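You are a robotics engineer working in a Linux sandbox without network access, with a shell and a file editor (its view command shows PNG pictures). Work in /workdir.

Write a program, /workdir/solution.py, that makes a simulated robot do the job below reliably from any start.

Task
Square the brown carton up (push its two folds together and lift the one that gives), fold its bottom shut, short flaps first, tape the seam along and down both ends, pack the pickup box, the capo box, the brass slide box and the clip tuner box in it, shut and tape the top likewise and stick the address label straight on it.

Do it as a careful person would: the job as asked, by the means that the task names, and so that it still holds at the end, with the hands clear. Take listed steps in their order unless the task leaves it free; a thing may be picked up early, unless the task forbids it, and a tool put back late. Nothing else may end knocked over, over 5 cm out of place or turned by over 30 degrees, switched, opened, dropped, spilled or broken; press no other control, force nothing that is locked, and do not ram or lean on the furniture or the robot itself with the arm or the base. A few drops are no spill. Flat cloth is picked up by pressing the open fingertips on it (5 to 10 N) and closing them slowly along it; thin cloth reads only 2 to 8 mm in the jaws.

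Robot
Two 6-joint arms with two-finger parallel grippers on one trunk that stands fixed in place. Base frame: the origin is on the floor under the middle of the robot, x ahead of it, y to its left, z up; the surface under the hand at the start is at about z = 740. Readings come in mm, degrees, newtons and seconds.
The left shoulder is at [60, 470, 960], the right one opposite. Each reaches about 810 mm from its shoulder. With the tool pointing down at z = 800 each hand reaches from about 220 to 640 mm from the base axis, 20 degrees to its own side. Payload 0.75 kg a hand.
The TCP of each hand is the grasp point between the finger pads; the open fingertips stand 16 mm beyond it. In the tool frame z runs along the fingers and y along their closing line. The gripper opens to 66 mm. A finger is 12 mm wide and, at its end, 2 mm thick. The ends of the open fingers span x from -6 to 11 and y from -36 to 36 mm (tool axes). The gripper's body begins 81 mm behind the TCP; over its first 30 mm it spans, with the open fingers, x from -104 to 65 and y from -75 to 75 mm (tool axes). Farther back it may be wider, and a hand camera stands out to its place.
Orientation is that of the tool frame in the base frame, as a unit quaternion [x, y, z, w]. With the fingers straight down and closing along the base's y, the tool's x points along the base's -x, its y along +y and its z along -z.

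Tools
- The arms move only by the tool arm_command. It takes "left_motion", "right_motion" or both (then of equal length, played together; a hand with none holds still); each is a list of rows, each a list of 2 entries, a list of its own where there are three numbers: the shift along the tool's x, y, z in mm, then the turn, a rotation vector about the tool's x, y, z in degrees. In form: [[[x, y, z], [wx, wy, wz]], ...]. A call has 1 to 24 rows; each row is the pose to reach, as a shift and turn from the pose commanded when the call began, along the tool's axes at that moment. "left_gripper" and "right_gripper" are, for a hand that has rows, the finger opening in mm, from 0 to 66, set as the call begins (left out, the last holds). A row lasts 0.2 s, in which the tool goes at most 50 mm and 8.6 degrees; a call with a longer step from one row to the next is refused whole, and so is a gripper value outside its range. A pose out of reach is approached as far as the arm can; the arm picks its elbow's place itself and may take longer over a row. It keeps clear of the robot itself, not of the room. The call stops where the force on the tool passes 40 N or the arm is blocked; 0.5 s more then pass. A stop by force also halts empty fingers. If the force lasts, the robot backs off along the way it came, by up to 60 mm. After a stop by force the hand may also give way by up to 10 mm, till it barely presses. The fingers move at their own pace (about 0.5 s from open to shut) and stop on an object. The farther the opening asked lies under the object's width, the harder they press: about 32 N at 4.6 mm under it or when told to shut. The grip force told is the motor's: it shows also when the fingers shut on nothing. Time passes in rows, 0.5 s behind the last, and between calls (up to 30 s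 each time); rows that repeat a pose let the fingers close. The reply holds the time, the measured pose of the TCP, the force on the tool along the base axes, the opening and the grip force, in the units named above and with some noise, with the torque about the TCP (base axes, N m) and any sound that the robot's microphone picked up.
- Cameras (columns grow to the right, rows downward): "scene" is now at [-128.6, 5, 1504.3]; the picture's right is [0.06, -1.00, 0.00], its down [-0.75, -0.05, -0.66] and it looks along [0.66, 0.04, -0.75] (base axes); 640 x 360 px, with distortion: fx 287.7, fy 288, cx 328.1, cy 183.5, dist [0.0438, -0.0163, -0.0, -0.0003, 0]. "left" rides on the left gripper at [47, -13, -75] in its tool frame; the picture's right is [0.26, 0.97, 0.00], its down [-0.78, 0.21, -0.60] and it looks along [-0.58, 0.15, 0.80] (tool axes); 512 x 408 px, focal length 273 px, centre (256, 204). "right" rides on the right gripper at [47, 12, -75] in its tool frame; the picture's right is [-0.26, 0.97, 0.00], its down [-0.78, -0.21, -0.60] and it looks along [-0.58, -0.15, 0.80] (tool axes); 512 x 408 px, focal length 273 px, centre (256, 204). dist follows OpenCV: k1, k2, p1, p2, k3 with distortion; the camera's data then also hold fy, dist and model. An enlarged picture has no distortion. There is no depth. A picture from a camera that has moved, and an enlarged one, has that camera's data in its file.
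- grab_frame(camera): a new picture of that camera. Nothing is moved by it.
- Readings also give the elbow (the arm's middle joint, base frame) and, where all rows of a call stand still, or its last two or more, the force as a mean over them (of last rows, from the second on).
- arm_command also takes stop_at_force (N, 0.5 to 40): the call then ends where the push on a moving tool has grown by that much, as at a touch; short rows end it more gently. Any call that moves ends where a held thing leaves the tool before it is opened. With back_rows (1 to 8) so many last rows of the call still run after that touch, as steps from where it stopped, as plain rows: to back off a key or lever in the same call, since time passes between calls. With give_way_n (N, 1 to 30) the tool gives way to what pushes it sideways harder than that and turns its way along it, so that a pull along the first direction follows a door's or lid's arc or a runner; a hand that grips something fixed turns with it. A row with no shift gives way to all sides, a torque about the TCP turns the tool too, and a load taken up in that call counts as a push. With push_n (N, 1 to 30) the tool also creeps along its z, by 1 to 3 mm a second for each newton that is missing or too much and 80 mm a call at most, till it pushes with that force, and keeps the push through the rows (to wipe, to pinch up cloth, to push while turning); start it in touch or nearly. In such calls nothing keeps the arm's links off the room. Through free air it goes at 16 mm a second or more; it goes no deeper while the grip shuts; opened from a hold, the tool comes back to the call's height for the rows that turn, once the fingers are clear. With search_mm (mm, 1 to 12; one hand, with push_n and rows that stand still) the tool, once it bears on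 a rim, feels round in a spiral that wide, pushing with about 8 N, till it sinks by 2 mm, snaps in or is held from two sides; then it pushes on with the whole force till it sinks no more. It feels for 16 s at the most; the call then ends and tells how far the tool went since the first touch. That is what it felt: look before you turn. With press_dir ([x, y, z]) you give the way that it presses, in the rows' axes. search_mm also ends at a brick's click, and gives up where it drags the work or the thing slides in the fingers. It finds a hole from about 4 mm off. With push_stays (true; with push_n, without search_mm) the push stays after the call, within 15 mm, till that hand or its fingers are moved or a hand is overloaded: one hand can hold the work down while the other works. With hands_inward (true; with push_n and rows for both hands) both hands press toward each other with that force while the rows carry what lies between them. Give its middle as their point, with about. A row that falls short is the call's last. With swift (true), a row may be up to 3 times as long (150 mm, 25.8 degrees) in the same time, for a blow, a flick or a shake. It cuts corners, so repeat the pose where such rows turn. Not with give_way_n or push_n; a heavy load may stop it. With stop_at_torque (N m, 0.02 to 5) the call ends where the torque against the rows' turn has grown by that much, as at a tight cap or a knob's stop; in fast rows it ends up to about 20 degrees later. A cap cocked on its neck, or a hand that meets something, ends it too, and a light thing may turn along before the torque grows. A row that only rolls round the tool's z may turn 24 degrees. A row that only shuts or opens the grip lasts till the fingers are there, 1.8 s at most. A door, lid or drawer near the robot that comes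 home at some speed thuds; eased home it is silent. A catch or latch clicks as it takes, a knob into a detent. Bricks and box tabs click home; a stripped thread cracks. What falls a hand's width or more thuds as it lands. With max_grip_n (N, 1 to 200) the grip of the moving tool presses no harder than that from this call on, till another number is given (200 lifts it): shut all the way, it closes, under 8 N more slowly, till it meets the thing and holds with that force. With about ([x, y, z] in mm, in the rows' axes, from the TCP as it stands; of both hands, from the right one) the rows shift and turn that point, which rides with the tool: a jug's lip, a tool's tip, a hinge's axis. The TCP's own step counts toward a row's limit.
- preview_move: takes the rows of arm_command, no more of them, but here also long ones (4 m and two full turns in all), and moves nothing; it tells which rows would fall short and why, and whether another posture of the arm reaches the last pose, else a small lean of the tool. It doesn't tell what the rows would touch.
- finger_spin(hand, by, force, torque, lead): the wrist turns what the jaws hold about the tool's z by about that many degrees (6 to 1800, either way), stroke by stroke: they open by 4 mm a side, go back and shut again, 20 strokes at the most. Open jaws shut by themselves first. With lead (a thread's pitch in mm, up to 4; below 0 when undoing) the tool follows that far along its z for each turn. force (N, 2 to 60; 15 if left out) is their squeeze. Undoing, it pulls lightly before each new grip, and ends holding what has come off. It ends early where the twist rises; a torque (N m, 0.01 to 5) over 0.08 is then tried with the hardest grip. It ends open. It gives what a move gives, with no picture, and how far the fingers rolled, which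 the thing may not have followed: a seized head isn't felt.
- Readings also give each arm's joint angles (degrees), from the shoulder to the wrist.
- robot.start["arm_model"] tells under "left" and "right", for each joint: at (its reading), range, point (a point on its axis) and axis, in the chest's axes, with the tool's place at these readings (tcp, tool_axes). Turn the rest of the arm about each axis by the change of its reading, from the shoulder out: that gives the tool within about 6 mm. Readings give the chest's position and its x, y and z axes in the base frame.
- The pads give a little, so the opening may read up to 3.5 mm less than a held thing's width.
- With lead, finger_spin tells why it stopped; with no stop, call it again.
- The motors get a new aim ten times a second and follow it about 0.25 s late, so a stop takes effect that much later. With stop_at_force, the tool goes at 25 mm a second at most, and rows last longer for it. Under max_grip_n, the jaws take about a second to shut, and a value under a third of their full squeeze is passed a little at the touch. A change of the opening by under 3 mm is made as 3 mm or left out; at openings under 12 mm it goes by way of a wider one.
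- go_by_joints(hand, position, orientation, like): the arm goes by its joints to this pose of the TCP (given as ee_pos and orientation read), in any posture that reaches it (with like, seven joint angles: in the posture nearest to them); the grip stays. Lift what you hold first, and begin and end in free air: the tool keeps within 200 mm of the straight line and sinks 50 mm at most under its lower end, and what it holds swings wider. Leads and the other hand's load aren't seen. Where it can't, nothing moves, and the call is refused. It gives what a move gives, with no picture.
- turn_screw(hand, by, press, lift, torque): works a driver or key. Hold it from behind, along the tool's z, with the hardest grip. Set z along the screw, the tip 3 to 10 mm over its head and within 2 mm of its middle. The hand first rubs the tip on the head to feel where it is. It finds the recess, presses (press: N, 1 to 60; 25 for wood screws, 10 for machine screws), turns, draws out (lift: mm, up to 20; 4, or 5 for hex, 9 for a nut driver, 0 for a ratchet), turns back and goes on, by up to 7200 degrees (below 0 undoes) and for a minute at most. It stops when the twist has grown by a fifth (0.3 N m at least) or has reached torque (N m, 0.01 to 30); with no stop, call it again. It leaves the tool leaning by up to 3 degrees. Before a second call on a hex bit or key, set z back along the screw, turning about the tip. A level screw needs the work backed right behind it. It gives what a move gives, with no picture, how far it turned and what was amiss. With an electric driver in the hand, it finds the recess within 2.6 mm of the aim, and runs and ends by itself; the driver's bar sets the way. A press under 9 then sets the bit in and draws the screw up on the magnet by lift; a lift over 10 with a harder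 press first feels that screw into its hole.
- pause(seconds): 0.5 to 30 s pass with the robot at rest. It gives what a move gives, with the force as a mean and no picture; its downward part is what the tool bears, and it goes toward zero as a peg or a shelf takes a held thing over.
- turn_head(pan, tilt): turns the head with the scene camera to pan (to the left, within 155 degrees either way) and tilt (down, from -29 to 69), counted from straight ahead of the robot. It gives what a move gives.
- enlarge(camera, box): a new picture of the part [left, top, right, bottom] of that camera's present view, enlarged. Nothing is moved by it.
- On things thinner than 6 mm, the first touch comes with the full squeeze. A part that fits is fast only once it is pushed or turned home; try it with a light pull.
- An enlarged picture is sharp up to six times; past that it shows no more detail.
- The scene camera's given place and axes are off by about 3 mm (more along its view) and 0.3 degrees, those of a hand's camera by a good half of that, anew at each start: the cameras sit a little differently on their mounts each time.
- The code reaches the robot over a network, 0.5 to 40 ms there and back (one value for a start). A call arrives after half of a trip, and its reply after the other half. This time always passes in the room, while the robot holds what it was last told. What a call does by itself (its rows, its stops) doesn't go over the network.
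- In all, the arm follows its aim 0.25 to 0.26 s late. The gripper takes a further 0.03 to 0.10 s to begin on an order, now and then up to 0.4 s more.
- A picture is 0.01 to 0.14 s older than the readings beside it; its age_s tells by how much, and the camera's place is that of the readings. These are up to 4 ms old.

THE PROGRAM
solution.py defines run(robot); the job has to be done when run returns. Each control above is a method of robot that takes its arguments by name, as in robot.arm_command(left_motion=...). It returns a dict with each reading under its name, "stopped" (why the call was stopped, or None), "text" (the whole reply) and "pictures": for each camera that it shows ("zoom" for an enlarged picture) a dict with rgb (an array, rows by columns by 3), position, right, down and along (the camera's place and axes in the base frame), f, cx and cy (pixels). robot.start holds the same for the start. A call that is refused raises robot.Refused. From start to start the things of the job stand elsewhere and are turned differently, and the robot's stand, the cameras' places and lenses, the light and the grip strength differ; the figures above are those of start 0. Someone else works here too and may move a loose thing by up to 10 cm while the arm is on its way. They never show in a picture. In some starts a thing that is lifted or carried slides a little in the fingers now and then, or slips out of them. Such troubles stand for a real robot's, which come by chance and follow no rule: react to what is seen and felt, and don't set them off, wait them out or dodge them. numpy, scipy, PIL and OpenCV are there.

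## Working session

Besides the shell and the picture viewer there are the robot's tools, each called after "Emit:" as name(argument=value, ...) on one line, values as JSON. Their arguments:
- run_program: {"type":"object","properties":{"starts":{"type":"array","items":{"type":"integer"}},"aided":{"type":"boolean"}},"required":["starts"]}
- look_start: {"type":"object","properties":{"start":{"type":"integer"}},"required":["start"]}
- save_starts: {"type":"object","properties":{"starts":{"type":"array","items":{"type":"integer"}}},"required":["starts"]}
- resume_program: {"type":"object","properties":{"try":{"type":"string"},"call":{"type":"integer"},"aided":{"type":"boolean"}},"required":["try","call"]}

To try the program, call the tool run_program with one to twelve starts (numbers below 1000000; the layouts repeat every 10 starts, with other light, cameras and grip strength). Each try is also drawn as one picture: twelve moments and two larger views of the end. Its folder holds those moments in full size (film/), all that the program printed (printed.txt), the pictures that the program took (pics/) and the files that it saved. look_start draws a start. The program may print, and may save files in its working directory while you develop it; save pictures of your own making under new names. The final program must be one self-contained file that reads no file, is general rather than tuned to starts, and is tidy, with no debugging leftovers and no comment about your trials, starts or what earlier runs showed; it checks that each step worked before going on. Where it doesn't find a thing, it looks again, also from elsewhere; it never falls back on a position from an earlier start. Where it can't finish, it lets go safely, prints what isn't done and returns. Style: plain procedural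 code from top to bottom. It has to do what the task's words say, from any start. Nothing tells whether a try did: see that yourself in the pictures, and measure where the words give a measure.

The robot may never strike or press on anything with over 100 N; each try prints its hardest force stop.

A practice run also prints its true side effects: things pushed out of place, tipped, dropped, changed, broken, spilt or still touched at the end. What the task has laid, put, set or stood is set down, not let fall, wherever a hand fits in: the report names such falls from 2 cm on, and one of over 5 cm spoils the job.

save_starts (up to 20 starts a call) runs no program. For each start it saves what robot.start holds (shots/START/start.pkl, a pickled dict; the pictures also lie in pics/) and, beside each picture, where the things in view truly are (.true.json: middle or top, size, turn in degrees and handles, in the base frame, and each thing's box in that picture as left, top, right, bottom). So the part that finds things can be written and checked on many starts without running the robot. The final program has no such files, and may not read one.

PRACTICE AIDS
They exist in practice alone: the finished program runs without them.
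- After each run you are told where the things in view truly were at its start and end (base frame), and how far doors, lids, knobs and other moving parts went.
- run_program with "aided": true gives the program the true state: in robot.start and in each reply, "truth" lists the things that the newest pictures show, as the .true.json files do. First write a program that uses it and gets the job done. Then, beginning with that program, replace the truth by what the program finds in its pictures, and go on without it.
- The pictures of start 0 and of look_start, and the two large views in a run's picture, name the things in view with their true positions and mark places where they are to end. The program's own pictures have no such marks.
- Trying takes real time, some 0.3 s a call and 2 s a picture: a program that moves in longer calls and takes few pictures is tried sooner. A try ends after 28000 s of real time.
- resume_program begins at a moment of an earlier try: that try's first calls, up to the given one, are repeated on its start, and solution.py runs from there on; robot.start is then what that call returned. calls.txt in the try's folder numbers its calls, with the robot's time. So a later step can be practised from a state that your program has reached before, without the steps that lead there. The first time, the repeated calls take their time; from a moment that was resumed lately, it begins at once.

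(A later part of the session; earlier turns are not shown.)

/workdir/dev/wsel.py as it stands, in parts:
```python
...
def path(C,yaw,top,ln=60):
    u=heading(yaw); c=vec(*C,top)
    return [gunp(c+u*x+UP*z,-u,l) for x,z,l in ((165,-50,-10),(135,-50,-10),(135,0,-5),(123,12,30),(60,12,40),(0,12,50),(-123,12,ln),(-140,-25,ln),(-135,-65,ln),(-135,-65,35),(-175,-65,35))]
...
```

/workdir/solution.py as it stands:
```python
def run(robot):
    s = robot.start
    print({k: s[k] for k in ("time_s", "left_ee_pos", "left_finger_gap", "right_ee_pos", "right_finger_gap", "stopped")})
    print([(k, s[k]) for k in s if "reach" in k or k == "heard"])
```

Emit:
resume_program(try="152_start717", call=423, aided=true)

```text
start 717: the program ran to its end; ended at 838 s after 0 calls; force stops 0; side effects: parcel capo was dropped, not set down; capo box was let fall 6 cm into its place; picture: runs/156_start717/film.png
truly, at the start (base frame, mm): brown carton middle [390.0, 135.0, 742.0], turned -90.0 degrees; pickup box middle [314.0, 406.0, 758.0], turned -5.0 degrees; brown carton inside top [345.0, 135.0, 828.0], turned -90.0 degrees; capo box middle [415.0, -218.0, 753.0], turned 2.0 degrees; brass slide box middle [384.0, 296.0, 757.0], turned 150.0 degrees; clip tuner box middle [290.0, -225.0, 755.0], turned 4.0 degrees; address label middle [425.0, 440.0, 815.0], turned -90.0 degrees; brown carton back bottom flap middle [296.0, -35.0, 752.0], turned to 0.0 degrees (shut 90.0, open 0.0); brown carton back wall middle [390.0, -35.0, 752.0], turned to 178.0 degrees (shut 90.0, open 0.0); brown carton front bottom flap middle [296.0, 135.0, 742.0], turned to 0.0 degrees (shut 90.0, open 0.0); brown carton left bottom flap middle [300.0, 170.0, 749.0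], turned to 0.0 degrees (shut 90.0, open 0.0); brown carton left wall middle [390.0, 170.0, 749.0], turned to 2.0 degrees (shut 90.0, open 0.0); brown carton back top flap middle [484.0, -35.0, 752.0], turned to 0.0 degrees (shut 90.0, open 0.0); brown carton front top flap middle [484.0, 135.0, 742.0], turned to 0.0 degrees (shut 90.0, open 0.0); brown carton left top flap middle [480.0, 170.0, 749.0], turned to 0.0 degrees (shut 90.0, open 0.0); label feeder middle [451.0, 440.0, 777.0], turned -90.0 degrees
truly, at the end (base frame, mm): brown carton middle [489.0, -10.0, 792.0], turned -99.0 degrees; pickup box middle [411.0, 54.0, 765.0], turned -101.0 degrees; brown carton inside top [403.0, 4.0, 748.0], turned -99.0 degrees; capo box middle [293.0, -316.0, 753.0], turned 8.0 degrees; brass slide box middle [436.0, 325.0, 757.0], turned 90.0 degrees; clip tuner box middle [298.0, -477.0, 755.0], turned 0.0 degrees; address label middle [425.0, 440.0, 815.0], turned -90.0 degrees; red tape gun middle [418.0, -349.0, 769.0], turned 10.0 degrees; brown carton right top flap middle [384.0, -117.0, 882.0], turned to -0.0 degrees (shut 90.0, open 0.0); brown carton right wall middle [384.0, -117.0, 792.0], turned to 89.6 degrees (shut 90.0, open 0.0); brown carton right bottom flap middle [390.0, -75.0, 746.0], turned to 89.8 degrees (shut 90.0, open 0.0); brown carton back top flap middle [318.0, 16.0, 886.0], turned to 0.2 degrees (shut 90.0, open 0.0); brown carton back wall middle [317.0, 16.0, 792.0], turned to 90.4 degrees (shut 90.0, open 0.0); brown carton front top flap middle [488.0, -10.0, 886.0], turned to 0.8 degrees (shut 90.0, open 0.0); brown carton front bottom flap middle [446.0, -3.0, 742.0], turned to 90.1 degrees (shut 90.0, open 0.0); label feeder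 middle [451.0, 440.0, 777.0], turned -90.0 degrees
truly, parts that move: brown carton back bottom flap turns from 90 (shut) to 0 (open) degrees: 0 at the start, -2.3 to 90.3 on the way, 90.1 at the end; brown carton back wall turns from 90 (shut) to 0 (open) degrees: 178 at the start, 45 to 178 on the way, 90.4 at the end; brown carton front bottom flap turns from 90 (shut) to 0 (open) degrees: 0 at the start, 0 to 90.3 on the way, 90.1 at the end; brown carton left bottom flap turns from 90 (shut) to 0 (open) degrees: 0 at the start, 0 to 119.4 on the way, 89.8 at the end; brown carton left wall turns from 90 (shut) to 0 (open) degrees: 2 at the start, 2 to 135 on the way, 89.6 at the end; brown carton back top flap turns from 90 (shut) to 0 (open) degrees: 0 at the start, -3.7 to 3.5 on the way, 0.2 at the end; brown carton front top flap turns from 90 (shut) to 0 (open) degrees: 0 at the start, -1.2 to 3.1 on the way, 0.8 at the end; brown carton left top flap turns from 90 (shut) to 0 (open) degrees: 0 at the start, 0 to 0 on the way, 0 at the end
{'time_s': 838.3, 'left_ee_pos': [265.1, 507.4, 1102.0], 'left_finger_gap': 63.5, 'right_ee_pos': [291.0, -315.0, 875.1], 'right_finger_gap': 0.0, 'stopped': 'stopped in row 4 (right hand): the held thing left the tool; the commanded pose is now the measured one'}
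[]
```

Emit:
resume_program(try="152_start711", call=657, aided=true)

```text
start 711: the program ran to its end; ended at 1368 s after 0 calls; force stops 0; side effects: parcel label is still touched; picture: runs/157_start711/film.png
truly, at the start (base frame, mm): brown carton middle [394.0, 128.0, 742.0], turned -119.0 degrees; pickup box middle [364.0, 333.0, 758.0], turned -177.0 degrees; brown carton inside top [355.0, 149.0, 828.0], turned -119.0 degrees; capo box middle [449.0, -220.0, 753.0], turned 6.0 degrees; brass slide box middle [232.0, 295.0, 757.0], turned -11.0 degrees; clip tuner box middle [233.0, -230.0, 755.0], turned -13.0 degrees; address label middle [399.0, 473.0, 815.0], turned -66.0 degrees; label feeder middle [422.0, 483.0, 777.0], turned -66.0 degrees; brown carton back wall middle [313.0, -21.0, 752.0], turned to 178.0 degrees (shut 90.0, open 0.0); brown carton back bottom flap middle [230.0, 24.0, 752.0], turned to 0.0 degrees (shut 90.0, open 0.0); brown carton back top flap middle [395.0, -66.0, 752.0], turned to 0.0 degrees (shut 90.0, open 0.0); brown carton front bottom flap middle [312.0, 173.0, 742.0], turned to 0.0 degrees (shut 90.0, open 0.0); brown carton left wall middle [411.0, 159.0, 749.0], turned to 2.0 degrees (shut 90.0, open 0.0); brown carton left bottom flap middle [332.0, 202.0, 749.0], turned to 0.0 degrees (shut 90.0, open 0.0); brown carton front top flap middle [477.0, 83.0, 742.0], turned to 0.0 degrees (shut 90.0, open 0.0); brown carton left top flap middle [490.0, 116.0, 749.0], turned to 0.0 degrees (shut 90.0, open 0.0)
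truly, at the end (base frame, mm): brown carton middle [444.0, 10.0, 792.0], turned -36.0 degrees; pickup box middle [349.0, -32.0, 765.0], turned -37.0 degrees; address label middle [423.0, -36.0, 846.0], turned -128.0 degrees; brown carton front top flap middle [418.0, -25.0, 843.0], turned to 90.2 degrees (shut 90.0, open 0.0); brown carton right top flap middle [456.0, -107.0, 839.0], turned to 89.9 degrees (shut 90.0, open 0.0); brown carton back top flap middle [368.0, -96.0, 843.0], turned to 90.0 degrees (shut 90.0, open 0.0); brown carton right wall middle [491.0, -133.0, 792.0], turned to 89.5 degrees (shut 90.0, open 0.0); brown carton left top flap middle [330.0, -13.0, 839.0], turned to 89.9 degrees (shut 90.0, open 0.0); brown carton front bottom flap middle [418.0, -25.0, 742.0], turned to 90.0 degrees (shut 90.0, open 0.0); brown carton back wall middle [342.0, -130.0, 792.0], turned to 90.5 degrees (shut 90.0, open 0.0); brown carton left wall middle [295.0, 12.0, 792.0], turned to 89.5 degrees (shut 90.0, open 0.0); brown carton left bottom flap middle [330.0, -13.0, 745.0], turned to 89.7 degrees (shut 90.0, open 0.0); carton leaflet middle [708.0, 25.0, 873.0], turned -88.0 degrees; red tape gun middle [390.0, -394.0, 769.0], turned -9.0 degrees; label feeder middle [422.0, 483.0, 777.0], turned -66.0 degrees
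truly, parts that move: brown carton back wall turns from 90 (shut) to 0 (open) degrees: 178 at the start, 45 to 178 on the way, 90.5 at the end; brown carton back bottom flap turns from 90 (shut) to 0 (open) degrees: 0 at the start, -1.5 to 90.3 on the way, 90 at the end; brown carton back top flap turns from 90 (shut) to 0 (open) degrees: 0 at the start, -2.4 to 90.3 on the way, 90 at the end; brown carton front bottom flap turns from 90 (shut) to 0 (open) degrees: 0 at the start, 0 to 90.3 on the way, 90 at the end; brown carton left wall turns from 90 (shut) to 0 (open) degrees: 2 at the start, 2 to 135 on the way, 89.5 at the end; brown carton left bottom flap turns from 90 (shut) to 0 (open) degrees: 0 at the start, 0 to 120.2 on the way, 89.7 at the end; brown carton front top flap turns from 90 (shut) to 0 (open) degrees: 0 at the start, -2.3 to 90.3 on the way, 90.2 at the end; brown carton left top flap turns from 90 (shut) to 0 (open) degrees: 0 at the start, 0 to 106.6 on the way, 89.9 at the end
{'time_s': 1368.2, 'left_ee_pos': [418.8, 73.5, 914.4], 'left_finger_gap': 11.9, 'right_ee_pos': [445.7, -56.8, 861.8], 'right_finger_gap': 0.0, 'stopped': None}
[]
```

```bash
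cd /workdir; cp tmp/solution_v6.py solution.py; cmp solution.py runs/152_start719/solution.py && echo restored
```

```text
restored
```

```bash
cd /workdir; python3 - <<'E'
from PIL import Image
import glob, os, numpy as np, cv2
def orange(f):
    a=np.array(Image.open(f).convert('RGB'))[120:290,170:340]; h=cv2.cvtColor(a,cv2.COLOR_RGB2HSV)
    return ((h[...,0]>8)&(h[...,0]<24)&(h[...,1]>60)).mean()
sh=Image.new('RGB',(300*5,(130+140)*2))
for i,s in enumerate(range(710,720)):
    fs=sorted(glob.glob(f'runs/152_start{s}/pics/*_right.png'),key=lambda f:int(os.path.basename(f).split('_')[0]))[9:]
    best=sorted(sorted(fs,key=orange)[-2:],key=fs.index)
    x,y=(i%5)*300,(i//5)*270
    for k,f in enumerate(best): sh.paste(Image.open(f).resize((149,128),Image.LANCZOS),(x+150*k,y))
    sh.paste(Image.open(sorted(glob.glob(f'runs/152_start{s}/film/11*'))[0]).crop((100,130,540,330)).resize((298,136),Image.LANCZOS),(x,y+130))
sh.save('tmp/a.png')
E
cmp solution.py runs/152_start710/solution.py && wc -l solution.py
```

```text
2151 solution.py
```

View /workdir/tmp/a.png

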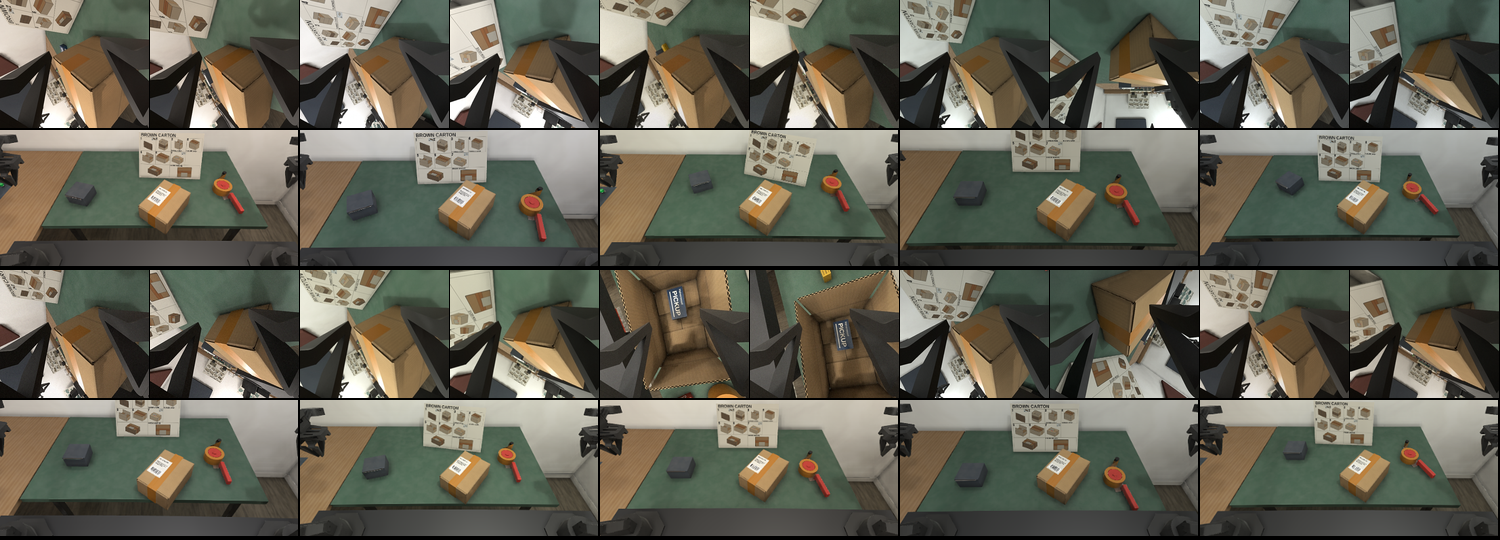

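```bash
cd /workdir; python3 - <<'E'
from PIL import Image
import glob, os
fs=sorted(glob.glob('runs/152_start717/pics/*_right.png'),key=lambda f:int(os.path.basename(f).split('_')[0]))[10:]
sh=Image.new('RGB',(170*7,136*((len(fs)+6)//7)))
for i,f in enumerate(fs): sh.paste(Image.open(f).resize((168,134),Image.LANCZOS),((i%7)*170,(i//7)*136))
sh.save('tmp/a.png')
E
```

```text
(no output)
```

View /workdir/tmp/a.png

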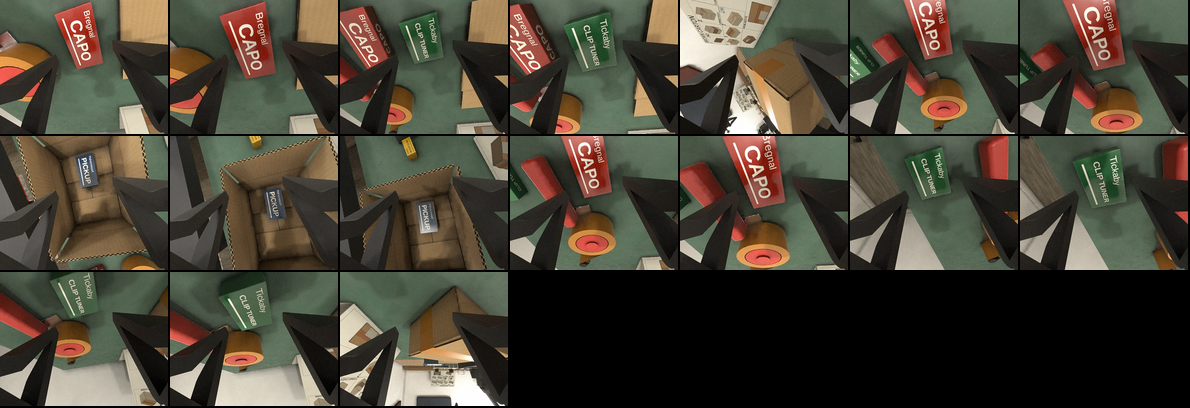

